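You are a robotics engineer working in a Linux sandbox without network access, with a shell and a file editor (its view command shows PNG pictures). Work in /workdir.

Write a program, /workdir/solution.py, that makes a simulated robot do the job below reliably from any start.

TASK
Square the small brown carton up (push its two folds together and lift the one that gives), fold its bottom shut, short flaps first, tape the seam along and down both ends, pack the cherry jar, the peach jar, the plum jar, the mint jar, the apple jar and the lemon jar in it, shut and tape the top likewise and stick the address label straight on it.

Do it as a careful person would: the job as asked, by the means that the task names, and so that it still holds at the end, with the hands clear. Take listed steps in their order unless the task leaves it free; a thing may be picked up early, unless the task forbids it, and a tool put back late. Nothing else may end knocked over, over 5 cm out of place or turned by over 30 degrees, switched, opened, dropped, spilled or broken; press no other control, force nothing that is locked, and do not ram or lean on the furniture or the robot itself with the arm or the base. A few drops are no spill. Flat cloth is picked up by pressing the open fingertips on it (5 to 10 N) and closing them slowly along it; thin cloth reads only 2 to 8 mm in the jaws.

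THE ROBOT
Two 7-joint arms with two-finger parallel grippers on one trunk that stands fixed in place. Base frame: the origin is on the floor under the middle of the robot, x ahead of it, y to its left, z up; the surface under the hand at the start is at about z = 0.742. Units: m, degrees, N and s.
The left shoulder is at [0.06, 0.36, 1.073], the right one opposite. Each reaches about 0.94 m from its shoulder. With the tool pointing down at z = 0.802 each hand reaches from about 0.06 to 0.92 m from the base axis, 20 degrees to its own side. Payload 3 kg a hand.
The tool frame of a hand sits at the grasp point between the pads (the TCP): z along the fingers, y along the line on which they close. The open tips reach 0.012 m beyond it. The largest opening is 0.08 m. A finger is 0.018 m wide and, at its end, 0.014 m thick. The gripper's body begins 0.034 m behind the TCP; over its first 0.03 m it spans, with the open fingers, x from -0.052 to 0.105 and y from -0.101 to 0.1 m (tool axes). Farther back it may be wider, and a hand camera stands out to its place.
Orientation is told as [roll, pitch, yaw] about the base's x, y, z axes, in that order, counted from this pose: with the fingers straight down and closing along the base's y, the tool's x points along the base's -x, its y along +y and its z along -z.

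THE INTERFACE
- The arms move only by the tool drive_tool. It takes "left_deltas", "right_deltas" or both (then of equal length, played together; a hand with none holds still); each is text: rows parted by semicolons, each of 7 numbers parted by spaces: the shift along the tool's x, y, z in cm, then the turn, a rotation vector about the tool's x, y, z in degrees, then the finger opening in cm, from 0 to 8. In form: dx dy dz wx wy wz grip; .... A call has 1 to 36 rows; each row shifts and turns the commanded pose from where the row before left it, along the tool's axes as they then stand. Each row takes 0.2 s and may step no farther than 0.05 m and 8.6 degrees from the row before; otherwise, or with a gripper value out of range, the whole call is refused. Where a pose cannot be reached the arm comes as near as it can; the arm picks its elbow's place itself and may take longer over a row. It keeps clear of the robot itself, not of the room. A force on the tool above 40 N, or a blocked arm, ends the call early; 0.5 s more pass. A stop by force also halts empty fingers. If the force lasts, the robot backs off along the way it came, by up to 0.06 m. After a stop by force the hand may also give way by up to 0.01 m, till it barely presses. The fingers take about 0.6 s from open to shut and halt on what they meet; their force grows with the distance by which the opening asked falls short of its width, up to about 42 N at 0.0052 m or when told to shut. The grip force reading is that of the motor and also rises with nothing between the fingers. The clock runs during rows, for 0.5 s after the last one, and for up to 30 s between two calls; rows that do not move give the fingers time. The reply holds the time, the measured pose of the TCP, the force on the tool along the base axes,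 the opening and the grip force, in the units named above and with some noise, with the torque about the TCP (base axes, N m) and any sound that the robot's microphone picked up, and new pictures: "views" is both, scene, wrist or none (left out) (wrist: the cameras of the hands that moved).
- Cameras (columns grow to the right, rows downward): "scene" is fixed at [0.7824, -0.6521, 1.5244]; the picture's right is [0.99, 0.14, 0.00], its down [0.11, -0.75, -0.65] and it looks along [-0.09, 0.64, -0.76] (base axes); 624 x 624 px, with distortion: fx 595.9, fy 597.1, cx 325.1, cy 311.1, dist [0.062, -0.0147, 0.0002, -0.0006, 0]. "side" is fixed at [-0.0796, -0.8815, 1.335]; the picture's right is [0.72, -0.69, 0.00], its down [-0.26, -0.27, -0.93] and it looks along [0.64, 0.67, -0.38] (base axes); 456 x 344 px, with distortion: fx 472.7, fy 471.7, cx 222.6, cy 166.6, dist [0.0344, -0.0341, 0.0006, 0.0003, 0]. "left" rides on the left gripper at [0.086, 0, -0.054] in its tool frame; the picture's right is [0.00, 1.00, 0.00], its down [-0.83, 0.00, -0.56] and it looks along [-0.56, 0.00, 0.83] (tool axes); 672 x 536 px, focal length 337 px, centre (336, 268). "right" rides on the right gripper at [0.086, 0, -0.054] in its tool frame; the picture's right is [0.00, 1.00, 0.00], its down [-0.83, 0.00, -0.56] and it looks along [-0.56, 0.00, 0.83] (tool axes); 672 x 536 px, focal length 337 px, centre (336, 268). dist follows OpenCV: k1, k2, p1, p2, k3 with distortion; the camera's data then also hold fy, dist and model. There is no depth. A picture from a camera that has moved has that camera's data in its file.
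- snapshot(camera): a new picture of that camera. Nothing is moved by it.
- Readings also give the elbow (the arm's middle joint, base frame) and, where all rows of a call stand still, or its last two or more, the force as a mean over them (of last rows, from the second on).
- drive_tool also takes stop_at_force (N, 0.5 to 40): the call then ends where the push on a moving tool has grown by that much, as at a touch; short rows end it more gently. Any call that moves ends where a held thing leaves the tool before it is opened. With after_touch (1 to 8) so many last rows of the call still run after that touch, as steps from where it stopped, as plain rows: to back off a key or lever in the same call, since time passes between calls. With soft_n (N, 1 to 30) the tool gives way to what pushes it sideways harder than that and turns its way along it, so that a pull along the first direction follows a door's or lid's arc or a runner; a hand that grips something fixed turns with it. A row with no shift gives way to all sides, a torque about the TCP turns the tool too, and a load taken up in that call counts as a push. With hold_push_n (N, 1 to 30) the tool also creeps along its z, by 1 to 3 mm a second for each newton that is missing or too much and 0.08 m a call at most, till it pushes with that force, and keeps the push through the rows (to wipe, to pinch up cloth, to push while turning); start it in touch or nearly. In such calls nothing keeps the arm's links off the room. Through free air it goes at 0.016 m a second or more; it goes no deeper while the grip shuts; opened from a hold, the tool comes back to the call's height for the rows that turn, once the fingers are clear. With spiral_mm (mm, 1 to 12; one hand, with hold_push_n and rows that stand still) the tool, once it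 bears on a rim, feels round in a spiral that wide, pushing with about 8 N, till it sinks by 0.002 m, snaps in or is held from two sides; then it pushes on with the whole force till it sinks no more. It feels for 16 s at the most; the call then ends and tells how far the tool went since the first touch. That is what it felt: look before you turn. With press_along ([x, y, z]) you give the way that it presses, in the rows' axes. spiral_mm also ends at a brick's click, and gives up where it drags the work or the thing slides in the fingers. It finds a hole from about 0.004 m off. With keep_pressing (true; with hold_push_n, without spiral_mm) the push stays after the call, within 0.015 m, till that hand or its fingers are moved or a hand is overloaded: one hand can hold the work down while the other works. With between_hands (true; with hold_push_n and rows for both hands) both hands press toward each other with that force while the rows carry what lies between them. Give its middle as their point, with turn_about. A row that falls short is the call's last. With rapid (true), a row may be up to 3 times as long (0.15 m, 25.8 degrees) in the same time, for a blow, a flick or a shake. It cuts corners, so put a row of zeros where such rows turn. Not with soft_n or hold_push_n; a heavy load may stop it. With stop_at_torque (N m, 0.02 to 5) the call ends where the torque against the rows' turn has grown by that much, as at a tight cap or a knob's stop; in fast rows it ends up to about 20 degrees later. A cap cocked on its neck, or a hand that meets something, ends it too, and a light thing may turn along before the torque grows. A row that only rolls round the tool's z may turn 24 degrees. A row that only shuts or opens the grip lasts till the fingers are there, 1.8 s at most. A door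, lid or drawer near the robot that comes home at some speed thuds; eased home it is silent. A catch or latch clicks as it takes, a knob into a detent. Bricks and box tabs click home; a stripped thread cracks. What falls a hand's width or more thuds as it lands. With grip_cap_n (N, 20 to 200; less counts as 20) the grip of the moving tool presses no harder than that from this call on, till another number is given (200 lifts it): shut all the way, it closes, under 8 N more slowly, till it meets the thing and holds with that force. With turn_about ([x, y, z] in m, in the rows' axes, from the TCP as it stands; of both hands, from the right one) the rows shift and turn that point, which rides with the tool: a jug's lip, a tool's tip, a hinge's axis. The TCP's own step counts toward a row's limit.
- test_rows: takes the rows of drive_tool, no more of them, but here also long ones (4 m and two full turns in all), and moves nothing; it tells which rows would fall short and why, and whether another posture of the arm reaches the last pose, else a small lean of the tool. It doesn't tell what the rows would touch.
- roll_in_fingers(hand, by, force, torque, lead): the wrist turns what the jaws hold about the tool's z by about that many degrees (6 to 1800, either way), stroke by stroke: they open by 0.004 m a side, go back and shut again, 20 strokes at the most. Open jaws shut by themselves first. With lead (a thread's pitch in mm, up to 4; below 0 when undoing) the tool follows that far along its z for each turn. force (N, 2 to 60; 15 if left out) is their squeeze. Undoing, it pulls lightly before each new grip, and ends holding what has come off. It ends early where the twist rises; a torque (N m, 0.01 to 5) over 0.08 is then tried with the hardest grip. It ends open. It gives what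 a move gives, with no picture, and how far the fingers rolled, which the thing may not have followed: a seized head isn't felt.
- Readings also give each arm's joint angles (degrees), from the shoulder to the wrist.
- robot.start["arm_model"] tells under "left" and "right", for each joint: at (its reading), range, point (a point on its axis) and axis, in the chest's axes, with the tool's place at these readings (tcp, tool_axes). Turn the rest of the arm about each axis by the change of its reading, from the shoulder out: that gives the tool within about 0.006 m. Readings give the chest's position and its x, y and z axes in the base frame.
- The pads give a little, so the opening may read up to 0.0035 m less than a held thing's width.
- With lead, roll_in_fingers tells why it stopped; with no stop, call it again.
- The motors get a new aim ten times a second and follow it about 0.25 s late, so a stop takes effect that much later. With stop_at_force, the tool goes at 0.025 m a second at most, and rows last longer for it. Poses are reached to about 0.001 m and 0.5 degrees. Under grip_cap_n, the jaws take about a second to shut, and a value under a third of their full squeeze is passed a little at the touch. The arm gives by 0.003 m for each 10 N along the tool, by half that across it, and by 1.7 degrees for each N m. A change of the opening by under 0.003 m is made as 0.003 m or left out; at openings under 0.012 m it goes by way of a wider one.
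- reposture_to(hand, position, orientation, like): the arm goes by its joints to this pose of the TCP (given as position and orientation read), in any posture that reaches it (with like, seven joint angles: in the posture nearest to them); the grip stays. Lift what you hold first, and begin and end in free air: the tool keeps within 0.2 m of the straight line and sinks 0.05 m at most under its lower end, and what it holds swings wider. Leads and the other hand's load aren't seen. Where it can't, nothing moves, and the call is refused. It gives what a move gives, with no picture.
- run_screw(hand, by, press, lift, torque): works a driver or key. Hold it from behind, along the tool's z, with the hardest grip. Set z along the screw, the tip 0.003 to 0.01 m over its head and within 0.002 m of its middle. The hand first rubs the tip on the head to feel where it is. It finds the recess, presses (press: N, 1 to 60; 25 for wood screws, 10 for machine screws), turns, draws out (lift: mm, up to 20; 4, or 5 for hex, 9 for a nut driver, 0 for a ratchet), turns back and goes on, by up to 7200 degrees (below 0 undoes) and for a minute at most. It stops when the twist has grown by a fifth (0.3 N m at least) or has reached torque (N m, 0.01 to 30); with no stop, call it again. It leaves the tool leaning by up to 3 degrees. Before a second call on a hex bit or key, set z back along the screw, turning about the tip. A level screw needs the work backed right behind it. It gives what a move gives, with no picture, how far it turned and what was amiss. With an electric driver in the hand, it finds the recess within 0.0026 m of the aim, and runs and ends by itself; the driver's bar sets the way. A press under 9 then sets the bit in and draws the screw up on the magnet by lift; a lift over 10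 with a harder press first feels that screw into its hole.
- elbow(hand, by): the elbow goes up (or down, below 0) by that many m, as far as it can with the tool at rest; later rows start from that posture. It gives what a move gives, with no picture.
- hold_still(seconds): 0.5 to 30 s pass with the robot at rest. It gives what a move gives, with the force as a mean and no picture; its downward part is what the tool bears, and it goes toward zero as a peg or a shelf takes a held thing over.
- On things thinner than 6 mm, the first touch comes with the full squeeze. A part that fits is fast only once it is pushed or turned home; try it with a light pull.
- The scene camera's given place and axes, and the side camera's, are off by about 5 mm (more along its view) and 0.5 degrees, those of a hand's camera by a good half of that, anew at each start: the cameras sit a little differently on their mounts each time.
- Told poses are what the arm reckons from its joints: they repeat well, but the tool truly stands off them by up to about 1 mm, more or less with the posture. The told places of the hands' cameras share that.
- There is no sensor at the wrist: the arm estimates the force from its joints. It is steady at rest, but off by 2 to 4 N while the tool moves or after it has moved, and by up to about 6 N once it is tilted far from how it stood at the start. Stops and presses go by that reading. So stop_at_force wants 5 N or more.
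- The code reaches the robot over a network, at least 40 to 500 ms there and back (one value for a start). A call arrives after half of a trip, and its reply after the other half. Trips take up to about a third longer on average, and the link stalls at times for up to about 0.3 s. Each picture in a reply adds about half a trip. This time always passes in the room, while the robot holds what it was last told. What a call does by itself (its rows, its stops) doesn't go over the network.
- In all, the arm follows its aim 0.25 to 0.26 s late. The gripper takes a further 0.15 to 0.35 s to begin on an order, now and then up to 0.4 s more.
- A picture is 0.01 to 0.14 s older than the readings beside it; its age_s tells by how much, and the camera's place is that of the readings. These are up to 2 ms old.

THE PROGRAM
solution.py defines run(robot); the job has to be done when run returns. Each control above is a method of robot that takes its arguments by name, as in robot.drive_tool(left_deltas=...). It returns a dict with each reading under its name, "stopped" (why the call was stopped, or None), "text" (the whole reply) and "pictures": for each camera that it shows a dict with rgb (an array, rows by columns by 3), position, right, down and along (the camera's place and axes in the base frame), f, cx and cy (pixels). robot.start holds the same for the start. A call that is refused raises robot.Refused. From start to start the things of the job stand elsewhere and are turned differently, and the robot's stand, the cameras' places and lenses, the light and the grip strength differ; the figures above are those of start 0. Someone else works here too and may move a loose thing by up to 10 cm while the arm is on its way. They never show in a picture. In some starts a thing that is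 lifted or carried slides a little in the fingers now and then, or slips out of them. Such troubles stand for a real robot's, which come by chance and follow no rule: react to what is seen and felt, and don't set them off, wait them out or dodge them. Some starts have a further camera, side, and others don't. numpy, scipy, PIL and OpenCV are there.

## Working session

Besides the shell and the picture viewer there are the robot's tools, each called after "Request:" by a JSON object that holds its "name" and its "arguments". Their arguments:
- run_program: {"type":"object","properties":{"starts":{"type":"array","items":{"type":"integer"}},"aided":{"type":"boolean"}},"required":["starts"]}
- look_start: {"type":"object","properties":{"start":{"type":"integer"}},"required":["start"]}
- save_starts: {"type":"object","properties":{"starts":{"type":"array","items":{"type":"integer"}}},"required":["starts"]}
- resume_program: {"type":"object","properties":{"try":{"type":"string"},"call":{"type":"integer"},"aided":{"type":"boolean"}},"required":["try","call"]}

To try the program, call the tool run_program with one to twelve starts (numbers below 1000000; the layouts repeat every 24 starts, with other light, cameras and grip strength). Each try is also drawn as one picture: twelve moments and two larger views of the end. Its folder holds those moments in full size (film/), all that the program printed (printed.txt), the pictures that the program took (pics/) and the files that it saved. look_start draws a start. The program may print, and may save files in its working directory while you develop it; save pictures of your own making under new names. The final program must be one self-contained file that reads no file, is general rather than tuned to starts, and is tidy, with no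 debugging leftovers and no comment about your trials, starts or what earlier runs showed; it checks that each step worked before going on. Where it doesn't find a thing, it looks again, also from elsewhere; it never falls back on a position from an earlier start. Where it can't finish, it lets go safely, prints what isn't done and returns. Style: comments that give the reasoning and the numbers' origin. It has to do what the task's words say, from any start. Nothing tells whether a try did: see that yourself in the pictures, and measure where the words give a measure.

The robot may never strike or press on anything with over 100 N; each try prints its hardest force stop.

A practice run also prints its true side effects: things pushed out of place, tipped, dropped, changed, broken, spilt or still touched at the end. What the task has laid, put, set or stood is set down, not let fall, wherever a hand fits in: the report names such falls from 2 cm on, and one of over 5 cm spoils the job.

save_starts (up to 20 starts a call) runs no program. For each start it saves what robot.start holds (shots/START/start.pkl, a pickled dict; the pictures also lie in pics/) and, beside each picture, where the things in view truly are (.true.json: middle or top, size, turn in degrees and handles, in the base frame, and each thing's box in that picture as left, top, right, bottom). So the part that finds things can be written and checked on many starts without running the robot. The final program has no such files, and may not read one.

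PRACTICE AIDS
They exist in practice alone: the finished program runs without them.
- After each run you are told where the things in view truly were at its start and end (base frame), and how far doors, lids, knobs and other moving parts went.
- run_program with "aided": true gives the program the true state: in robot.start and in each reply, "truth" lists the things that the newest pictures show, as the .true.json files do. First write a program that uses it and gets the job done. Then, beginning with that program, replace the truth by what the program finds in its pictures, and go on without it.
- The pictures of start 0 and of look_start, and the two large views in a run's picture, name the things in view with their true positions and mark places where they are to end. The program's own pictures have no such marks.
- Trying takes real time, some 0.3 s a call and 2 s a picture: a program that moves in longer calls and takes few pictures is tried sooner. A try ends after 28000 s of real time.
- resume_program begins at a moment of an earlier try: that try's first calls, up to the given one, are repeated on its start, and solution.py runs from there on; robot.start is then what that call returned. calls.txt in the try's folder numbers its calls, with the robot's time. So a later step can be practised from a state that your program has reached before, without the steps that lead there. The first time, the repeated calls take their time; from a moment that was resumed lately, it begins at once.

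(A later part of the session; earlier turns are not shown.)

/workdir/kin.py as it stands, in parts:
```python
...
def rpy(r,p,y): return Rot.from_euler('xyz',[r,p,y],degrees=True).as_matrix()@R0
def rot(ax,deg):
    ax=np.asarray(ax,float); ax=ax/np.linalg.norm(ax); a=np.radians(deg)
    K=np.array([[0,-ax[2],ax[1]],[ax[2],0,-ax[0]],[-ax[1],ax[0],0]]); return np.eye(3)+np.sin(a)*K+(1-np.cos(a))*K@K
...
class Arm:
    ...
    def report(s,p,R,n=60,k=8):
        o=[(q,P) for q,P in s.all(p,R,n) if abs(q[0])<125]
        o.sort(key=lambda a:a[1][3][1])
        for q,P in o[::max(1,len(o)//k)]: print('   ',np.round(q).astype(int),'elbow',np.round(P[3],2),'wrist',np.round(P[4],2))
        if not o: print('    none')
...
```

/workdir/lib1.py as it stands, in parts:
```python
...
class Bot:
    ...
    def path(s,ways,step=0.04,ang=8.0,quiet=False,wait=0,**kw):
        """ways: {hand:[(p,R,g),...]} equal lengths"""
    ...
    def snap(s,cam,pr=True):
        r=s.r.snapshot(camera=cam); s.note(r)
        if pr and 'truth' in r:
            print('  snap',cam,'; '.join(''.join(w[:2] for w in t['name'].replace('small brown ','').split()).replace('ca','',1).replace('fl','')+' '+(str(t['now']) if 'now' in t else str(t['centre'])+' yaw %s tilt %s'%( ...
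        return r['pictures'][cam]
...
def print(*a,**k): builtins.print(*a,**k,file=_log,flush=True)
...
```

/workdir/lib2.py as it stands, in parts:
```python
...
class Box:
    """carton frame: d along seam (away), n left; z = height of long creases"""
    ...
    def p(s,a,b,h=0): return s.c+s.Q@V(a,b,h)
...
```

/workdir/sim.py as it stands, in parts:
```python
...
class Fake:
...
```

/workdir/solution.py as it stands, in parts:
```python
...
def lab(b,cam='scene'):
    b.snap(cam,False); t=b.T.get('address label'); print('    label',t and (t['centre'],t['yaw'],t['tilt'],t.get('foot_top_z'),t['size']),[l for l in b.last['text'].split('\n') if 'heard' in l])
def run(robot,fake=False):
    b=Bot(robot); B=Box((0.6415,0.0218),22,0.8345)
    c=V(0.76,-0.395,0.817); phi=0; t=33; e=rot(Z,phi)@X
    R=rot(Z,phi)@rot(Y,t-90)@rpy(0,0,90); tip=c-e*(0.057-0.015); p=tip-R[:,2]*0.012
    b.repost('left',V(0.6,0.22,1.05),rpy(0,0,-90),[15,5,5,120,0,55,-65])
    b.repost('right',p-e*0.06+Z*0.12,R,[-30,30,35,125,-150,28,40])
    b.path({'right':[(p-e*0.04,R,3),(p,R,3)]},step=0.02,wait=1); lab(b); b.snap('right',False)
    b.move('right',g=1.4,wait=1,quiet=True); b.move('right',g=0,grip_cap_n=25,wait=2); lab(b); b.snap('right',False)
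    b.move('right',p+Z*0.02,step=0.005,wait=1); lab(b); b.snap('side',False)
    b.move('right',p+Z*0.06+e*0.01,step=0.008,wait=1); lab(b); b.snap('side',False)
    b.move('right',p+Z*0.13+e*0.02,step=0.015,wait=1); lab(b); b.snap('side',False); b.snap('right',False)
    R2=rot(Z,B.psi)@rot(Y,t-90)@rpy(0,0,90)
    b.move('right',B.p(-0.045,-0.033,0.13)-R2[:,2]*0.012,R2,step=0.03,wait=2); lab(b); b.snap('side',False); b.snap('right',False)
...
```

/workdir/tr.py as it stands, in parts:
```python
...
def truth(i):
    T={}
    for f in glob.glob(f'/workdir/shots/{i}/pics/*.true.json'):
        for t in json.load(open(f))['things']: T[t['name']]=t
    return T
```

View /workdir/start0/pics/000_scene.png

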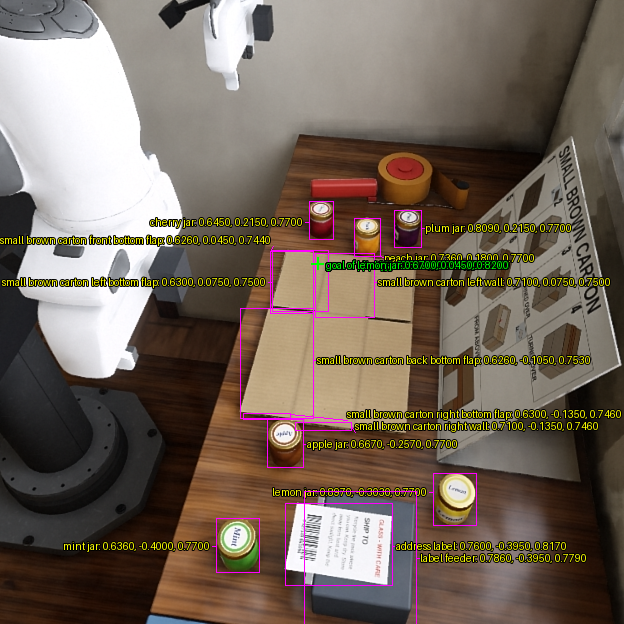

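View /workdir/start0/pics/000_side.png

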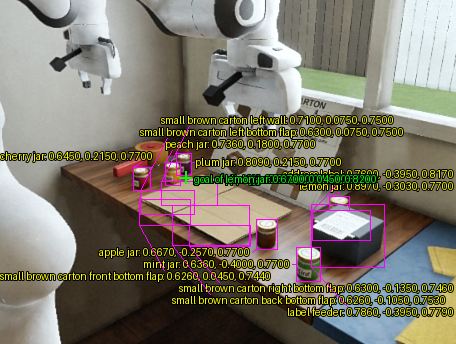

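```bash
cd /workdir; cat kin.py vt.py tr.py crop.py lg rp mont.py; ls runs/047_start0 shots/0 shots/0/pics; ls v | head -50
```

```text
import numpy as np, pickle
from scipy.spatial.transform import Rotation as Rot
from scipy.optimize import least_squares
R0=np.diag([-1.,1.,-1.]); X,Y,Z=np.eye(3)
def rpy(r,p,y): return Rot.from_euler('xyz',[r,p,y],degrees=True).as_matrix()@R0
def rot(ax,deg):
    ax=np.asarray(ax,float); ax=ax/np.linalg.norm(ax); a=np.radians(deg)
    K=np.array([[0,-ax[2],ax[1]],[ax[2],0,-ax[0]],[-ax[1],ax[0],0]]); return np.eye(3)+np.sin(a)*K+(1-np.cos(a))*K@K
S=pickle.load(open('/workdir/shots/0/start.pkl','rb'))
class Arm:
    def __init__(s,h,start=S):
        m=start['arm_model'][h]; c=np.array(start['chest position'])
        s.at=np.array(m['at']); s.lim=np.array(m['range']); s.pt=np.array(m['point'])+c; s.ax=np.array(m['axis']); s.tcp=np.array(m['tcp'])+c; s.R=np.array(m['tool_axes']).T
        u,_,vt=np.linalg.svd(s.R); s.R=u@vt; s.h=h
    def fk(s,q,full=False):
        R=np.eye(3); t=np.zeros(3); P=[];A=[]
        for i in range(7):
            P.append(R@s.pt[i]+t); A.append(R@s.ax[i])
            Q=rot(s.ax[i],q[i]-s.at[i]); t=t+R@(s.pt[i]-Q@s.pt[i]); R=R@Q
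        if full: return R@s.tcp+t,R@s.R,np.array(P),np.array(A)
        return R@s.tcp+t,R@s.R
    def ik(s,p,R,q0,it=60,pull=None,margin=3):
        q=np.array(q0,float)
        for k in range(it):
            p1,R1,P,A=s.fk(q,True)
            e=np.r_[p-p1,0.3*Rot.from_matrix(R@R1.T).as_rotvec()]
            if np.linalg.norm(e)<2e-4 and (pull is None or k>20): return q,True
            J=np.vstack([np.cross(A,p1-P).T,0.3*A.T])
            lo=q<=s.lim[:,0]+margin+1e-6; hi=q>=s.lim[:,1]-margin-1e-6
            for _ in range(2):
                Jp=J.T@np.linalg.inv(J@J.T+1e-4*np.eye(6)); d=Jp@e
                if pull is not None and k<=20: d+=0.3*(np.eye(7)-Jp@J)@np.radians(pull-q)
                bad=(lo&(d<0))|(hi&(d>0))
                if not bad.any(): break
                J=J.copy(); J[:,bad]=0
            d*=min(1,0.4/np.abs(d).max()); q=np.clip(q+np.degrees(d),s.lim[:,0]+margin,s.lim[:,1]-margin)
        return q,False
    def all(s,p,R,n=40,seed=0):
        rng=np.random.default_rng(seed); out=[]
        for _ in range(n):
            q0=rng.uniform(s.lim[:,0],s.lim[:,1]); q0[1]=abs(q0[1])*0.8; q0[0]*=0.5
            q,ok=s.ik(np.array(p,float),R,q0)
            if ok: out.append((q,s.fk(q,True)[2]))
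        return out
    def report(s,p,R,n=60,k=8):
        o=[(q,P) for q,P in s.all(p,R,n) if abs(q[0])<125]
        o.sort(key=lambda a:a[1][3][1])
        for q,P in o[::max(1,len(o)//k)]: print('   ',np.round(q).astype(int),'elbow',np.round(P[3],2),'wrist',np.round(P[4],2))
        if not o: print('    none')
def frame(z,x):
    z=np.array(z,float);z/=np.linalg.norm(z);x=np.array(x,float);x=x-z*(x@z);x/=np.linalg.norm(x);return np.stack([x,np.cross(z,x),z],1)
def follow(A,q,poses,n=20,pr=True):
    q=np.array(q,float); p0,Ra=A.fk(q); out=[]
    for p,R in poses:
        rv=Rot.from_matrix(R@Ra.T).as_rotvec(); good=True; ey=[]; mg=99; jump=0
        for t in np.linspace(0,1,n+1)[1:]:
            q1,ok=A.ik(p0+(np.array(p)-p0)*t,Rot.from_rotvec(rv*t).as_matrix()@Ra,q); good&=ok; jump=max(jump,np.abs(q1-q).max()); q=q1
            P=A.fk(q,True)[2]; ey.append(abs(P[2:4,1]).max()); mg=min(mg,np.minimum(q-A.lim[:,0],A.lim[:,1]-q).min()); out.append(q)
        p0,Ra=np.array(p),R
        if pr: print('  ',np.round(q).astype(int),'ok' if good else 'FAIL','elbow',np.round(P[3],2),'max|y| %.2f margin %d jump %d'%(max(ey),mg,jump))
    return out
import numpy as np, cv2, json, pickle, glob
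def load(path):
    path=path.replace('.png','').replace('.json','')
    c=json.load(open(path+'.json'))
    c={k:(np.array(v,float) if isinstance(v,list) else v) for k,v in c.items()}
    c['rgb']=cv2.imread(path+'.png')[:,:,::-1].copy()
    return c
def proj(c,P):
    P=np.asarray(P,float); d=P-c['position']
    z=d@c['along']; x=d@c['right']/z; y=d@c['down']/z
    if 'dist' in c:
        k1,k2,p1,p2,k3=c['dist']; r2=x*x+y*y; s=1+k1*r2+k2*r2*r2+k3*r2**3
        x,y=x*s+2*p1*x*y+p2*(r2+2*x*x), y*s+p1*(r2+2*y*y)+2*p2*x*y
    uv=np.stack([c['cx']+c['f']*x,c['cy']+c.get('fy',c['f'])*y],-1)
    uv[z<0.01]=-1e4
    return uv
def ray(c,uv):
    uv=np.asarray(uv,float)
    x=(uv[...,0]-c['cx'])/c['f']; y=(uv[...,1]-c['cy'])/c.get('fy',c['f'])
    if 'dist' in c:
        k1,k2,p1,p2,k3=c['dist']; x0,y0=x,y
        for _ in range(6):
            r2=x*x+y*y; s=1+k1*r2+k2*r2*r2+k3*r2**3
            x=(x0-2*p1*x*y-p2*(r2+2*x*x))/s; y=(y0-p1*(r2+2*y*y)-2*p2*x*y)/s
    return x[...,None]*c['right']+y[...,None]*c['down']+c['along']
def onz(c,uv,z):
    d=ray(c,uv); t=(z-c['position'][2])/d[...,2]
    return c['position']+t[...,None]*d
def tri(obs):
    A=np.zeros((3,3));b=np.zeros(3)
    for c,uv in obs:
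        d=ray(c,uv);d/=np.linalg.norm(d);M=np.eye(3)-np.outer(d,d);A+=M;b+=M@c['position']
    return np.linalg.solve(A,b)
def ortho(c,z,x0,x1,y0,y1,res=0.001,grid=0.1):
    xs=np.arange(x1,x0,-res); ys=np.arange(y1,y0,-res)
    P=np.stack([*np.meshgrid(xs,ys,indexing='ij'),np.full((len(xs),len(ys)),z)],-1)
    uv=proj(c,P).astype(np.float32)
    m=cv2.remap(c['rgb'][:,:,::-1].copy(),uv[...,0],uv[...,1],cv2.INTER_LINEAR)
    if grid:
        for x in np.arange(np.ceil(x0/grid)*grid,x1,grid):
            r=int(round((x1-x)/res)); m[r:r+1,::3]=(255,255,0); cv2.putText(m,'%.2f'%x,(0,r),0,0.4,(0,255,255),1)
        for y in np.arange(np.ceil(y0/grid)*grid,y1,grid):
            r=int(round((y1-y)/res)); m[::3,r:r+1]=(255,255,0); cv2.putText(m,'%.2f'%y,(r,12),0,0.4,(0,255,255),1)
    return m
import json,glob,pickle
def truth(i):
    T={}
    for f in glob.glob(f'/workdir/shots/{i}/pics/*.true.json'):
        for t in json.load(open(f))['things']: T[t['name']]=t
    return T
import sys,cv2,glob,numpy as np
from mont import mont
# crop.py N [scale]: last N scene/side pictures of newest run, cropped round the carton
d=sorted(glob.glob('/workdir/runs/*'))[-1]; n=int(sys.argv[1]); s=float(sys.argv[2]) if len(sys.argv)>2 else 1.4
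ims=[]
for f in sorted(glob.glob(d+'/pics/*.png'))[-n:]:
    m=cv2.imread(f)
    if 'scene' in f: m=m[110:390,130:490]
    elif 'side' in f: m=cv2.resize(m[50:236,60:300],(360,280),interpolation=cv2.INTER_CUBIC)
    else: m=cv2.resize(cv2.rotate(m,cv2.ROTATE_180),(360,280),interpolation=cv2.INTER_AREA)
    m=cv2.resize(m,None,fx=s,fy=s,interpolation=cv2.INTER_CUBIC); cv2.putText(m,f.split('/')[-1][:-4],(4,16),0,0.55,(0,255,255),2); ims.append(m)
mont(ims,'/workdir/v/m.png',cols=min(len(ims),int(sys.argv[3]) if len(sys.argv)>3 else 2))
#!/bin/bash
# show log of newest run
d=$(ls -d /workdir/runs/* | tail -1); echo $d; cut -c1-${W:-190} $d/log.txt | ${@:-cat}
#!/bin/bash
# last calls of the newest run
d=$(ls -d /workdir/runs/* | tail -1); tail -${1:-1} $d/calls.txt | cut -c1-26 | tr '\n' ';'
import sys,cv2,numpy as np,os
def mont(files,out,cols=3,scale=1.0,rot=False):
    ims=[]
    for f in files:
        m=cv2.imread(f) if isinstance(f,str) else f
        if rot: m=cv2.rotate(m,cv2.ROTATE_180)
        if scale!=1: m=cv2.resize(m,None,fx=scale,fy=scale,interpolation=cv2.INTER_AREA if scale<1 else cv2.INTER_CUBIC)
        m=m.copy()
        if isinstance(f,str): cv2.putText(m,os.path.basename(f)[:-4],(4,16),0,0.55,(0,255,255),2)
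        ims.append(m)
    H=max(m.shape[0] for m in ims);W=max(m.shape[1] for m in ims)
    ims=[cv2.copyMakeBorder(m,0,H-m.shape[0],0,W-m.shape[1],0) for m in ims]
    while len(ims)%cols: ims.append(np.zeros_like(ims[0]))
    cv2.imwrite(out,np.vstack([np.hstack(ims[i:i+cols]) for i in range(0,len(ims),cols)]))
if __name__=='__main__':
    import argparse
    a=argparse.ArgumentParser();a.add_argument('files',nargs='+');a.add_argument('-o',default='/workdir/v/m.png');a.add_argument('-c',type=int,default=3);a.add_argument('-s',type=float,default=1);a.add_argument('-r',action='store_true')
    a=a.parse_args();mont(a.files,a.o,a.c,a.s,a.r)
runs/047_start0:
calls.txt
film
film.png
log.txt
pics
printed.txt
solution.py

shots/0:
pics
start.pkl

shots/0/pics:
000_left.json
000_left.png
000_left.true.json
000_right.json
000_right.png
000_right.true.json
000_scene.json
000_scene.png
000_scene.true.json
000_side.json
000_side.png
000_side.true.json
a.png
b.png
m.png
m0.png
m1.png
```

```bash
cd /workdir; cat > /tmp/a.py <<'E'
import sys; sys.path.insert(0,'/workdir')
from kin import *
from tr import truth
import numpy as np
for i in range(24):
    T=truth(i); l=T.get('address label'); f=T.get('label feeder')
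    print(i,l and (l['centre'],l['yaw'],l['size']),f and (f['centre'],f['yaw']), [ (k[:3],T[k]['centre'][:2]) for k in T if 'jar' in k and T[k]['centre'][1]<0.05])
A=Arm('right')
c=np.array([0.76,-0.395,0.817])
for t in (25,33,40):
  for yaw in (90,-90):
    R=rot(Y,t-90)@rpy(0,0,yaw); p=c-X*0.042-R[:,2]*0.012
    print(t,yaw); A.report(p,R,n=80,k=6)
E
python3 /tmp/a.py
```

```text
0 ([0.76, -0.395, 0.817], -90.0, [0.076, 0.114, 0.0]) ([0.786, -0.395, 0.779], -90.0) [('min', [0.636, -0.4]), ('app', [0.667, -0.257]), ('lem', [0.897, -0.303])]
1 ([0.76, -0.245, 0.817], -90.0, [0.076, 0.114, 0.0]) None [('min', [0.663, -0.207]), ('app', [0.765, -0.108]), ('lem', [0.9, -0.147])]
2 ([0.769, -0.336, 0.817], -98.0, [0.076, 0.114, 0.0]) ([0.795, -0.34, 0.779], -98.0) [('min', [0.66, -0.287]), ('app', [0.563, -0.226]), ('lem', [0.804, -0.218])]
3 ([0.731, -0.343, 0.817], -95.0, [0.076, 0.114, 0.0]) None [('min', [0.641, -0.232]), ('app', [0.932, -0.306]), ('lem', [0.775, -0.238])]
4 ([0.873, -0.241, 0.817], -92.0, [0.076, 0.114, 0.0]) None [('min', [0.759, -0.179]), ('app', [0.653, -0.294]), ('lem', [0.601, -0.168])]
5 ([0.783, -0.394, 0.817], -91.0, [0.076, 0.114, 0.0]) None [('min', [0.627, -0.344]), ('app', [0.711, -0.26]), ('lem', [0.79, -0.292])]
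6 ([0.737, -0.234, 0.817], -83.0, [0.076, 0.114, 0.0]) ([0.762, -0.231, 0.779], -83.0) [('min', [0.88, -0.158]), ('app', [0.773, -0.122]), ('lem', [0.632, -0.213])]
7 ([0.767, -0.25, 0.817], -87.0, [0.076, 0.114, 0.0]) ([0.793, -0.249, 0.779], -87.0) [('min', [0.9, -0.191]), ('app', [0.666, -0.093]), ('lem', [0.687, -0.248])]
8 ([0.76, -0.345, 0.817], -90.0, [0.076, 0.114, 0.0]) None [('min', [0.634, -0.266]), ('app', [0.747, -0.244]), ('lem', [0.819, -0.215])]
9 ([0.754, -0.35, 0.817], -89.0, [0.076, 0.114, 0.0]) None [('min', [0.653, -0.222]), ('app', [0.621, -0.304]), ('lem', [0.728, -0.206])]
10 ([0.871, -0.216, 0.817], -63.0, [0.076, 0.114, 0.0]) None [('min', [0.609, -0.121]), ('app', [0.671, -0.212]), ('lem', [0.767, -0.12])]
11 ([0.76, -0.245, 0.817], -90.0, [0.076, 0.114, 0.0]) None [('min', [0.587, -0.128]), ('app', [0.792, -0.093]), ('lem', [0.622, -0.194])]
12 ([0.741, -0.209, 0.817], -93.0, [0.076, 0.114, 0.0]) ([0.767, -0.211, 0.779], -93.0) [('min', [0.613, -0.116]), ('app', [0.906, -0.151]), ('lem', [0.654, -0.233])]
13 ([0.846, -0.38, 0.817], -102.0, [0.076, 0.114, 0.0]) None [('min', [0.652, -0.318]), ('app', [0.614, -0.409]), ('lem', [0.577, -0.25])]
14 ([0.744, -0.228, 0.817], -95.0, [0.076, 0.114, 0.0]) ([0.77, -0.231, 0.779], -95.0) [('min', [0.678, -0.116]), ('app', [0.596, -0.197]), ('lem', [0.893, -0.171])]
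15 ([0.76, -0.345, 0.817], -90.0, [0.076, 0.114, 0.0]) None [('min', [0.658, -0.206]), ('app', [0.616, -0.326]), ('lem', [0.793, -0.223])]
16 ([0.759, -0.227, 0.817], -88.0, [0.076, 0.114, 0.0]) ([0.785, -0.226, 0.779], -88.0) [('min', [0.704, -0.116]), ('app', [0.601, -0.138]), ('lem', [0.596, -0.259])]
17 ([0.836, -0.332, 0.817], -91.0, [0.076, 0.114, 0.0]) None [('min', [0.673, -0.331]), ('app', [0.716, -0.208]), ('lem', [0.797, -0.214])]
18 ([0.76, -0.245, 0.817], -90.0, [0.076, 0.114, 0.0]) None [('min', [0.887, -0.178]), ('app', [0.645, -0.244]), ('lem', [0.569, -0.163])]
19 ([0.892, -0.333, 0.817], -64.0, [0.076, 0.114, 0.0]) None [('min', [0.591, -0.202]), ('app', [0.689, -0.201]), ('lem', [0.779, -0.286])]
20 ([0.757, -0.335, 0.817], -90.0, [0.076, 0.114, 0.0]) ([0.783, -0.335, 0.779], -90.0) [('min', [0.674, -0.364]), ('app', [0.633, -0.207]), ('lem', [0.755, -0.215])]
21 ([0.76, -0.245, 0.817], -90.0, [0.076, 0.114, 0.0]) ([0.786, -0.245, 0.779], -90.0) [('min', [0.622, -0.149]), ('app', [0.613, -0.232]), ('lem', [0.731, -0.11])]
22 ([0.841, -0.287, 0.817], -96.0, [0.076, 0.114, 0.0]) ([0.867, -0.289, 0.779], -96.0) [('min', [0.665, -0.329]), ('app', [0.703, -0.209]), ('lem', [0.633, -0.226])]
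23 ([0.76, -0.345, 0.817], -90.0, [0.076, 0.114, 0.0]) ([0.786, -0.345, 0.779], -90.0) [('min', [0.635, -0.288]), ('app', [0.727, -0.23]), ('lem', [0.809, -0.23])]
25 90
    none
25 -90
    none
33 90
    [ -81   96   72  119 -158   42  -20] elbow [ 0.18 -0.66  1.01] wrist [ 0.52 -0.48  0.91]
    [ -71   71   63  116 -160   33    9] elbow [ 0.23 -0.63  1.14] wrist [ 0.54 -0.48  0.95]
    [ -69   68   62  116 -161   32   13] elbow [ 0.24 -0.62  1.16] wrist [ 0.54 -0.48  0.95]
    [ -68   67   61  116 -161   32   14] elbow [ 0.24 -0.62  1.16] wrist [ 0.55 -0.48  0.95]
    [ -68   67   61  116 -161   32   14] elbow [ 0.24 -0.62  1.16] wrist [ 0.55 -0.48  0.95]
    [  56   59  -57  117  159   36 -206] elbow [ 0.28 -0.15  1.2 ] wrist [ 0.56 -0.32  0.97]
    [  68   80  -68  120  159   44 -182] elbow [ 0.25 -0.09  1.1 ] wrist [ 0.54 -0.31  0.94]
33 -90
    [ -81   94   72  119 -158   41 -197] elbow [ 0.19 -0.66  1.03] wrist [ 0.52 -0.48  0.91]
    [ -69   69   62  116 -161   32 -168] elbow [ 0.24 -0.62  1.15] wrist [ 0.54 -0.48  0.95]
    [ -68   67   61  116 -161   32 -166] elbow [ 0.24 -0.62  1.16] wrist [ 0.55 -0.48  0.95]
    [ 45  48 -46 116 161  32 -42] elbow [ 0.3  -0.21  1.24] wrist [ 0.57 -0.33  0.99]
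    [ 45  48 -46 116 161  32 -41] elbow [ 0.29 -0.21  1.24] wrist [ 0.57 -0.33  0.98]
    [ 60  65 -61 118 158  38 -18] elbow [ 0.27 -0.13  1.17] wrist [ 0.55 -0.31  0.96]
    [ 75  96 -73 121 161  50  14] elbow [ 0.22 -0.08  1.02] wrist [ 0.52 -0.31  0.92]
40 90
    [ -79   92   73  119 -146   44  -24] elbow [ 0.19 -0.66  1.04] wrist [ 0.53 -0.48  0.93]
    [ -70   70   63  115 -146   32   -2] elbow [ 0.24 -0.62  1.15] wrist [ 0.55 -0.48  0.96]
    [ -50   48   44  111 -154   19   31] elbow [ 0.28 -0.53  1.24] wrist [ 0.58 -0.47  0.99]
    [ -42   44   37  109 -160   16   43] elbow [ 0.29 -0.5   1.26] wrist [ 0.59 -0.46  1.  ]
    [ -40   43   35  109 -161   16   46] elbow [ 0.29 -0.5   1.26] wrist [ 0.59 -0.46  1.01]
    [  51   53  -52  114  146   29 -201] elbow [ 0.29 -0.18  1.22] wrist [ 0.57 -0.31  0.98]
    [  71   89  -73  120  148   49 -165] elbow [ 0.24 -0.08  1.06] wrist [ 0.54 -0.31  0.94]
40 -90
    [ -80   94   73  119 -147   45 -206] elbow [ 0.19 -0.66  1.03] wrist [ 0.53 -0.47  0.93]
    [ -46   46   40  110 -157   17 -142] elbow [ 0.29 -0.52  1.25] wrist [ 0.58 -0.46  1.  ]
    [ -41   43   36  109 -160   16 -135] elbow [ 0.29 -0.5   1.26] wrist [ 0.59 -0.46  1.01]
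    [ 14  37 -16 109 161  16 -63] elbow [ 0.31 -0.32  1.28] wrist [ 0.6  -0.36  1.02]
    [ 36  43 -37 112 151  21 -40] elbow [ 0.3  -0.25  1.26] wrist [ 0.59 -0.33  1.  ]
    [ 61  66 -62 117 145  37  -6] elbow [ 0.27 -0.13  1.17] wrist [ 0.56 -0.31  0.96]
    [ 69  82 -70 119 147  46   9] elbow [ 0.25 -0.09  1.09] wrist [ 0.54 -0.31  0.95]
```

```bash
cd /workdir; sed -i 's/t=33;/t=37;/; s/\[-30,30,35,125,-150,28,40\]/[-70,70,63,122,-150,36,0]/' solution.py; python3 solution.py
```

```text
  1 l REPOST arms 334 wall 85 l[12,3,3,118,0,59,-75]
  2 r REPOST arms 334 wall 85 r[-87,57,78,132,-137,32,-3]
  3 r arms 493 wall 85 rlim 9 rz 22 r[-72,73,65,116,-151,33,-1]
  4 r arms 532 wall 85 rz 22 r[-72,73,65,116,-151,33,-1]
  5 r arms 532 wall 85 rz 22 r[-72,73,65,116,-151,33,-1]
  6 r arms 524 wall 85 rz 27 r[-72,71,66,117,-149,33,-2]
  7 r arms 508 wall 85 rz 49 r[-73,67,69,117,-142,32,-4]
  8 r arms 486 wall 85 r[-74,59,73,117,-130,29,-10]
  9 r arms 167 wall 85 r[-46,58,81,127,-129,46,0]
```

Request:
{"name": "resume_program", "arguments": {"try": "047_start0", "call": 398, "aided": true}}

```text
start 0: the program ran to its end; ended at 774 s after 23 calls; force stops 0; side effects: gift label is still touched; picture: runs/048_start0/film.png
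truly, at the start (base frame, m): small brown carton middle [0.71, 0.045, 0.744], turned -90.0 degrees; cherry jar middle [0.645, 0.215, 0.77], turned -105.0 degrees; small brown carton inside top [0.67, 0.045, 0.82], turned -90.0 degrees; peach jar middle [0.736, 0.18, 0.77], turned -87.0 degrees; plum jar middle [0.809, 0.215, 0.77], turned -91.0 degrees; mint jar middle [0.636, -0.4, 0.77], turned -87.0 degrees; apple jar middle [0.667, -0.257, 0.77], turned -166.0 degrees; lemon jar middle [0.897, -0.303, 0.77], turned -11.0 degrees; address label middle [0.76, -0.395, 0.817], turned -90.0 degrees; small brown carton left bottom flap middle [0.63, 0.075, 0.75], turned to 0.0 degrees (shut 90.0, open 0.0); small brown carton front bottom flap middle [0.626, 0.045, 0.744], turned to 0.0 degrees (shut 90.0, open 0.0); small brown carton right bottom flap middle [0.63, -0.135, 0.746], turned to -0.0 degrees (shut 90.0, open 0.0); small brown carton back bottom flap middle [0.626, -0.105, 0.753], turned to 0.0 degrees (shut 90.0, open 0.0); small brown carton left wall middle [0.71, 0.075, 0.75], turned to 2.0 degrees (shut 90.0, open 0.0); label feeder middle [0.786, -0.395, 0.779], turned -90.0 degrees; small brown carton right wall middle [0.71, -0.135, 0.746], turned to 2.0 degrees (shut 90.0, open 0.0)
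truly, at the end (base frame, m): small brown carton middle [0.671, -0.049, 0.789], turned -158.0 degrees; address label middle [0.64, -0.016, 0.933], turned -68.0 degrees; small brown carton right top flap middle [0.578, -0.005, 0.831], turned to 89.9 degrees (shut 90.0, open 0.0); small brown carton front top flap middle [0.656, -0.014, 0.835], turned to 90.2 degrees (shut 90.0, open 0.0); small brown carton back top flap middle [0.628, 0.058, 0.835], turned to 90.2 degrees (shut 90.0, open 0.0); small brown carton left top flap middle [0.705, 0.049, 0.831], turned to 89.9 degrees (shut 90.0, open 0.0); small brown carton right wall middle [0.543, -0.019, 0.789], turned to 90.4 degrees (shut 90.0, open 0.0); small brown carton back wall middle [0.613, 0.093, 0.789], turned to 89.6 degrees (shut 90.0, open 0.0); small brown carton left wall middle [0.74, 0.063, 0.789], turned to 90.4 degrees (shut 90.0, open 0.0); red tape gun middle [0.762, 0.346, 0.771], turned 9.0 degrees; carton leaflet middle [0.974, -0.03, 0.875], turned -90.0 degrees
truly, parts that move: small brown carton left bottom flap turns from 90 (shut) to 0 (open) degrees: 0 at the start, 0 to 89.7 on the way, 89.7 at the end; small brown carton front bottom flap turns from 90 (shut) to 0 (open) degrees: 0 at the start, 0 to 90 on the way, 90 at the end; small brown carton right bottom flap turns from 90 (shut) to 0 (open) degrees: -0 at the start, -0 to -0 on the way, -0 at the end; small brown carton back bottom flap turns from 90 (shut) to 0 (open) degrees: 0 at the start, 0 to 0 on the way, 0 at the end; small brown carton left wall turns from 90 (shut) to 0 (open) degrees: 2 at the start, 2 to 90.5 on the way, 90.4 at the end; small brown carton right wall turns from 90 (shut) to 0 (open) degrees: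 2 at the start, 2 to 90.5 on the way, 90.4 at the end; small brown carton front top flap turns from 90 (shut) to 0 (open) degrees: 90.3 at the start, 90.2 to 90.3 on the way, 90.2 at the end; small brown carton back top flap turns from 90 (shut) to 0 (open) degrees: 90.3 at the start, 90.2 to 90.3 on the way, 90.2 at the end
```

```bash
cd /workdir; W=220 ./lg; ./rp 3; ls runs/048_start0/pics; python3 crop.py 14 1.0 4
```

```text
/workdir/runs/048_start0
  RP l [0.6, 0.2205, 1.0499] [0.0, -0.1, -90.0] F [0.7, 0.9, -1.2] T [0.01, 0.16, 0.13] g 0.0499 0.1 [12, 3, 2, 118, 0, 59, -76]  
  RP r [0.6487, -0.3949, 0.9443] [-53.2, 0.2, 90.2] F [-1.4, -3.9, -2.7] T [0.14, -0.28, 0.23] g 0.08 0.1 [-86, 53, 77, 132, -138, 29, 1]  
   r [0.7078, -0.395, 0.8234] [-52.7, 0.1, 90.0] F [-4.4, -3.1, -3.0] T [-0.02, -0.57, 0.11] g 0.0298 0.1 [-70, 70, 63, 116, -152, 32, 2]  
    label ([0.76, -0.395, 0.817], -90.0, 0, [0.816, 0.818], [0.076, 0.114, 0.0]) []
   r [0.7074, -0.3947, 0.8294] [-53.7, 0.1, 89.9] F [-2.8, -3.8, 11.2] T [0.08, -0.75, 0.31] g 0.0047 25.2 [-71, 70, 64, 116, -153, 32, 3]  
    label ([0.761, -0.395, 0.823], -90.0, 0, [0.817, 0.829], [0.076, 0.114, 0.0]) []
   r [0.7076, -0.3953, 0.8437] [-52.9, 0.0, 90.0] F [-1.8, -1.4, -5.5] T [-0.13, -0.56, 0.19] g 0.0003 42.2 [-71, 68, 64, 117, -149, 31, 2]  
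    label ([0.759, -0.396, 0.831], -90.0, 8, [0.817, 0.846], [0.076, 0.114, 0.0]) []
   r [0.7178, -0.3951, 0.8842] [-52.9, 0.0, 90.0] F [-3.5, -1.5, -2.7] T [-0.02, -0.44, -0.04] g 0.0003 42.2 [-71, 63, 67, 117, -142, 30, -1]  
    label ([0.762, -0.395, 0.851], -90.0, 38, [0.817, 0.885], [0.076, 0.114, 0.0]) []
   r [0.7281, -0.3953, 0.9536] [-52.9, 0.0, 90.0] F [-2.2, -1.4, -3.9] T [-0.09, -0.51, 0.16] g 0.0003 41.7 [-73, 56, 71, 117, -130, 27, -7]  
    label ([0.766, -0.396, 0.914], -90.0, 49, [0.873, 0.955], [0.076, 0.114, 0.0]) []
   r [0.6044, -0.0294, 0.9732] [-52.9, 0.0, 111.6] F [-1.9, -3.6, -4.5] T [0.27, -0.54, 0.07] g 0.0003 42.1 [-45, 54, 80, 126, -128, 43, 2]  
    label ([0.64, -0.016, 0.933], -68.0, 49, [0.893, 0.974], [0.076, 0.114, 0.0]) []
419 773.3 s snapshot;420 773.5 s snapshot;421 773.7 s snapshot;464_side.json
464_side.png
468_scene.json
468_scene.png
469_right.json
469_right.png
472_scene.json
472_scene.png
473_right.json
473_right.png
475_scene.json
475_scene.png
476_side.json
476_side.png
478_scene.json
478_scene.png
479_side.json
479_side.png
481_scene.json
481_scene.png
482_side.json
482_side.png
483_right.json
483_right.png
485_scene.json
485_scene.png
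486_side.json
486_side.png
487_right.json
487_right.png
```

View /workdir/v/m.png

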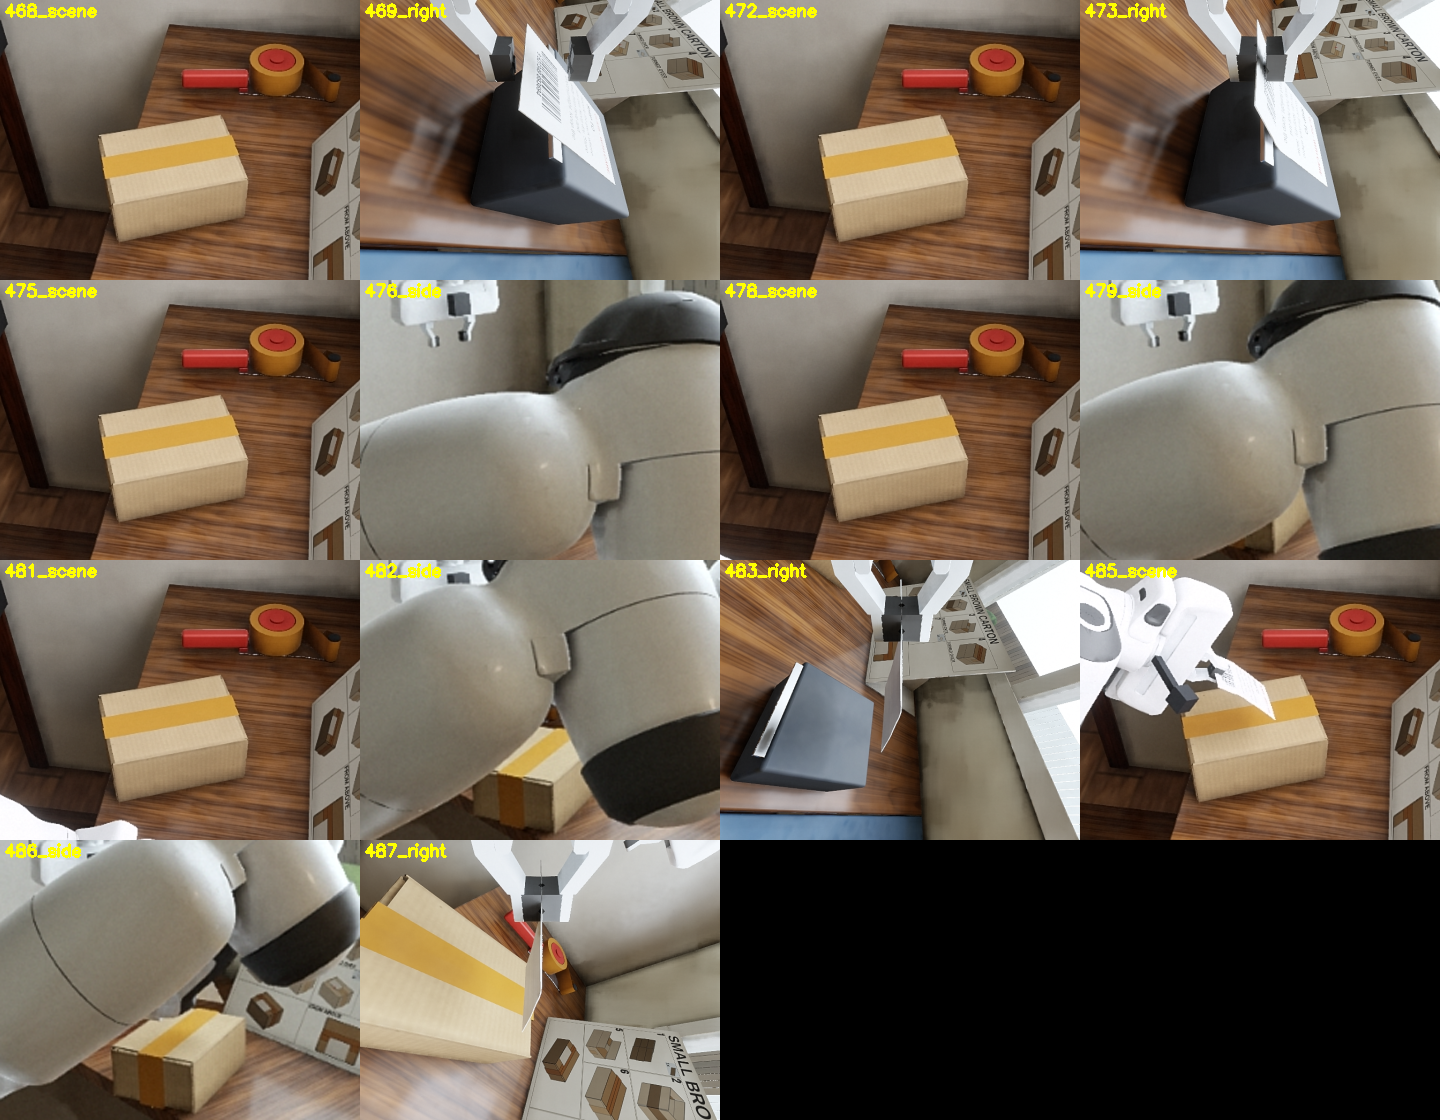

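```bash
cd /workdir
cat > solution.py <<'E'
import sys; sys.path.insert(0,'/workdir')
from lib2 import *
def lab(b,cam='scene'):
    b.snap(cam,False); t=b.T.get('address label'); print('    label',t and (t['centre'],t['yaw'],t['tilt'],t.get('foot_top_z'),t['size']),[l for l in b.last['text'].split('\n') if 'heard' in l],b.T['carton']['centre'])
def run(robot,fake=False):
    b=Bot(robot); B=Box((0.6415,0.0218),22,0.8345); b.grip['right']=0
    t=37; n=-0.031
    R=rot(Z,B.psi)@rot(Y,t-90)@rpy(0,0,90)
    def at(h,back=0,g=0):
        ch=np.interp(h,[0.018,0.05,0.07],[0.0965,0.0985,0.0985]); a=0.057-np.sqrt(ch**2-min(h,0.07)**2)
        return (B.p(a-back,n,0.0015+h)-R[:,2]*0.012,R,g)
    b.path({'right':[at(0.09)]},wait=2); lab(b); b.snap('right',False)
    b.path({'right':[at(0.07),at(0.06),at(0.05)]},step=0.006,wait=1); lab(b); b.snap('right',False)
    b.path({'right':[at(h) for h in(0.04,0.03,0.024,0.019)]},step=0.006,wait=1); lab(b); b.snap('right',False)
    b.path({'right':[at(0.019,0,1.2)]},wait=3); lab(b); b.snap('right',False)
    b.path({'right':[at(0.019,0.012,1.2)]},step=0.004,wait=1); lab(b); b.snap('right',False)
    b.path({'right':[at(0.019,0.035,1.2)]},step=0.004,wait=1); lab(b); b.snap('right',False)
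    b.path({'right':[(B.p(-0.12,n,0.12),R,1.2)]},wait=1); lab(b); b.snap('right',False)
if __name__=='__main__':
    import sim
    run(sim.Fake(q={'left':[12, 3, 2, 118, 0, 59, -76],'right':[-45, 54, 80, 126, -128, 43, 2]}),True)
E
sed -i 's/^def lab(b,cam=.scene.):/def lab(b,cam="scene"):\n    if not b.T: return/' solution.py; python3 solution.py
```

```text
  1 r arms 170 wall 84 r[-38,60,73,120,-133,43,3]
  2 r arms 172 wall 84 r[-37,62,71,122,-140,44,7]
  3 r arms 192 wall 84 rz 60 r[-37,64,68,123,-144,46,10]
  4 r arms 206 wall 84 rz 60 r[-37,64,68,123,-144,46,10]
  5 r arms 207 wall 84 rz 60 r[-38,64,69,125,-145,46,11]
  6 r arms 211 wall 84 rz 60 r[-40,62,70,129,-146,48,13]
  7 r arms 198 wall 84 r[-53,52,84,139,-133,46,9]
```

Request:
{"name": "resume_program", "arguments": {"try": "048_start0", "call": 421, "aided": true}}

```text
start 0: the program ran to its end; ended at 789 s after 21 calls; force stops 0; side effects: none; picture: runs/049_start0/film.png
truly, at the start (base frame, m): small brown carton middle [0.71, 0.045, 0.744], turned -90.0 degrees; cherry jar middle [0.645, 0.215, 0.77], turned -105.0 degrees; small brown carton inside top [0.67, 0.045, 0.82], turned -90.0 degrees; peach jar middle [0.736, 0.18, 0.77], turned -87.0 degrees; plum jar middle [0.809, 0.215, 0.77], turned -91.0 degrees; mint jar middle [0.636, -0.4, 0.77], turned -87.0 degrees; apple jar middle [0.667, -0.257, 0.77], turned -166.0 degrees; lemon jar middle [0.897, -0.303, 0.77], turned -11.0 degrees; address label middle [0.76, -0.395, 0.817], turned -90.0 degrees; small brown carton left bottom flap middle [0.63, 0.075, 0.75], turned to 0.0 degrees (shut 90.0, open 0.0); small brown carton front bottom flap middle [0.626, 0.045, 0.744], turned to 0.0 degrees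 (shut 90.0, open 0.0); small brown carton right bottom flap middle [0.63, -0.135, 0.746], turned to -0.0 degrees (shut 90.0, open 0.0); small brown carton back bottom flap middle [0.626, -0.105, 0.753], turned to 0.0 degrees (shut 90.0, open 0.0); small brown carton left wall middle [0.71, 0.075, 0.75], turned to 2.0 degrees (shut 90.0, open 0.0); label feeder middle [0.786, -0.395, 0.779], turned -90.0 degrees; small brown carton right wall middle [0.71, -0.135, 0.746], turned to 2.0 degrees (shut 90.0, open 0.0)
truly, at the end (base frame, m): small brown carton middle [0.669, -0.051, 0.789], turned -158.0 degrees; address label middle [0.652, -0.007, 0.837], turned -68.0 degrees; small brown carton right top flap middle [0.577, -0.005, 0.831], turned to 89.9 degrees (shut 90.0, open 0.0); small brown carton right wall middle [0.541, -0.019, 0.789], turned to 90.4 degrees (shut 90.0, open 0.0); small brown carton front top flap middle [0.654, -0.015, 0.835], turned to 90.2 degrees (shut 90.0, open 0.0); small brown carton back top flap middle [0.626, 0.057, 0.835], turned to 90.2 degrees (shut 90.0, open 0.0); small brown carton left top flap middle [0.704, 0.047, 0.831], turned to 89.9 degrees (shut 90.0, open 0.0); small brown carton back wall middle [0.612, 0.092, 0.789], turned to 89.6 degrees (shut 90.0, open 0.0); small brown carton left wall middle [0.739, 0.061, 0.789], turned to 90.4 degrees (shut 90.0, open 0.0); red tape gun middle [0.762, 0.346, 0.771], turned 9.0 degrees; carton leaflet middle [0.974, -0.03, 0.875], turned -90.0 degrees
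truly, parts that move: small brown carton left bottom flap turns from 90 (shut) to 0 (open) degrees: 0 at the start, 0 to 0 on the way, 0 at the end; small brown carton front bottom flap turns from 90 (shut) to 0 (open) degrees: 0 at the start, 0 to 0 on the way, 0 at the end; small brown carton right bottom flap turns from 90 (shut) to 0 (open) degrees: -0 at the start, -0 to -0 on the way, -0 at the end; small brown carton back bottom flap turns from 90 (shut) to 0 (open) degrees: 0 at the start, 0 to 0 on the way, 0 at the end; small brown carton left wall turns from 90 (shut) to 0 (open) degrees: 2 at the start, 2 to 90.4 on the way, 90.4 at the end; small brown carton right wall turns from 90 (shut) to 0 (open) degrees: 2 at the start, 2 to 90.4 on the way, 90.4 at the end; small brown carton back wall turns from 90 (shut) to 0 (open) degrees: 89.6 at the start, 89.6 to 89.6 on the way, 89.6 at the end; small brown carton left top flap turns from 90 (shut) to 0 (open) degrees: 89.9 at the start, 89.9 to 89.9 on the way, 89.9 at the end
```

```bash
cd /workdir; W=220 ./lg; ./rp 1; python3 crop.py 14 1.0 4
```

```text
/workdir/runs/049_start0
   r [0.6321, -0.0147, 0.9327] [-53.2, 0.0, 112.2] F [-3.4, -2.7, -3.8] T [0.19, -0.59, -0.04] g 0.0003 42.0 [-38, 59, 73, 120, -134, 43, 3]  
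    label ([0.667, -0.001, 0.894], -68.0, 49, [0.853, 0.934], [0.076, 0.114, 0.0]) [] [0.671, -0.049, 0.789]
   r [0.6183, -0.0203, 0.8936] [-53.2, 0.0, 112.2] F [-3.3, -3.5, -2.6] T [0.19, -0.41, 0.08] g 0.0003 41.8 [-37, 62, 70, 122, -140, 44, 7]  
    label ([0.662, -0.002, 0.866], -68.0, 31, [0.837, 0.895], [0.076, 0.114, 0.0]) [] [0.671, -0.049, 0.789]
   r [0.609, -0.0244, 0.8624] [-53.1, 0.0, 112.1] F [-3.4, -3.0, -2.8] T [0.11, -0.47, 0.15] g 0.0003 41.7 [-36, 64, 68, 123, -145, 45, 10]  
    label ([0.657, -0.005, 0.85], -68.0, 3, [0.837, 0.864], [0.076, 0.114, 0.0]) [] [0.671, -0.049, 0.789]
   r [0.609, -0.0244, 0.8624] [-53.1, 0.0, 112.2] F [-3.3, -3.2, -2.7] T [0.12, -0.5, 0.18] g 0.0124 0.2 [-36, 64, 68, 122, -145, 45, 10]  
    label ([0.654, -0.006, 0.848], -68.0, 0, [0.837, 0.859], [0.076, 0.114, 0.0]) [] [0.669, -0.05, 0.789]
   r [0.5978, -0.0288, 0.8622] [-53.2, 0.0, 112.2] F [-3.0, -1.1, -1.5] T [0.05, -0.29, -0.14] g 0.0124 0.0 [-38, 64, 69, 125, -145, 46, 11]  
    label ([0.652, -0.007, 0.845], -68.0, 7, [0.837, 0.853], [0.076, 0.114, 0.0]) [] [0.669, -0.051, 0.789]
   r [0.577, -0.037, 0.8626] [-53.2, 0.0, 112.2] F [-1.4, -0.8, -2.6] T [0.15, -0.3, -0.08] g 0.0124 0.0 [-40, 62, 69, 129, -146, 48, 13]  
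    label ([0.652, -0.007, 0.837], -68.0, 0, [0.837, 0.837], [0.076, 0.114, 0.0]) [] [0.669, -0.051, 0.789]
   r [0.5413, -0.0518, 0.9545] [-53.1, 0.0, 112.1] F [-3.1, -2.7, -2.0] T [0.04, -0.36, -0.02] g 0.0124 0.1 [-53, 53, 84, 139, -133, 46, 9]  
    label ([0.652, -0.007, 0.837], -68.0, 0, [0.837, 0.837], [0.076, 0.114, 0.0]) [] [0.669, -0.051, 0.789]
442 789.3 s snapshot;
```

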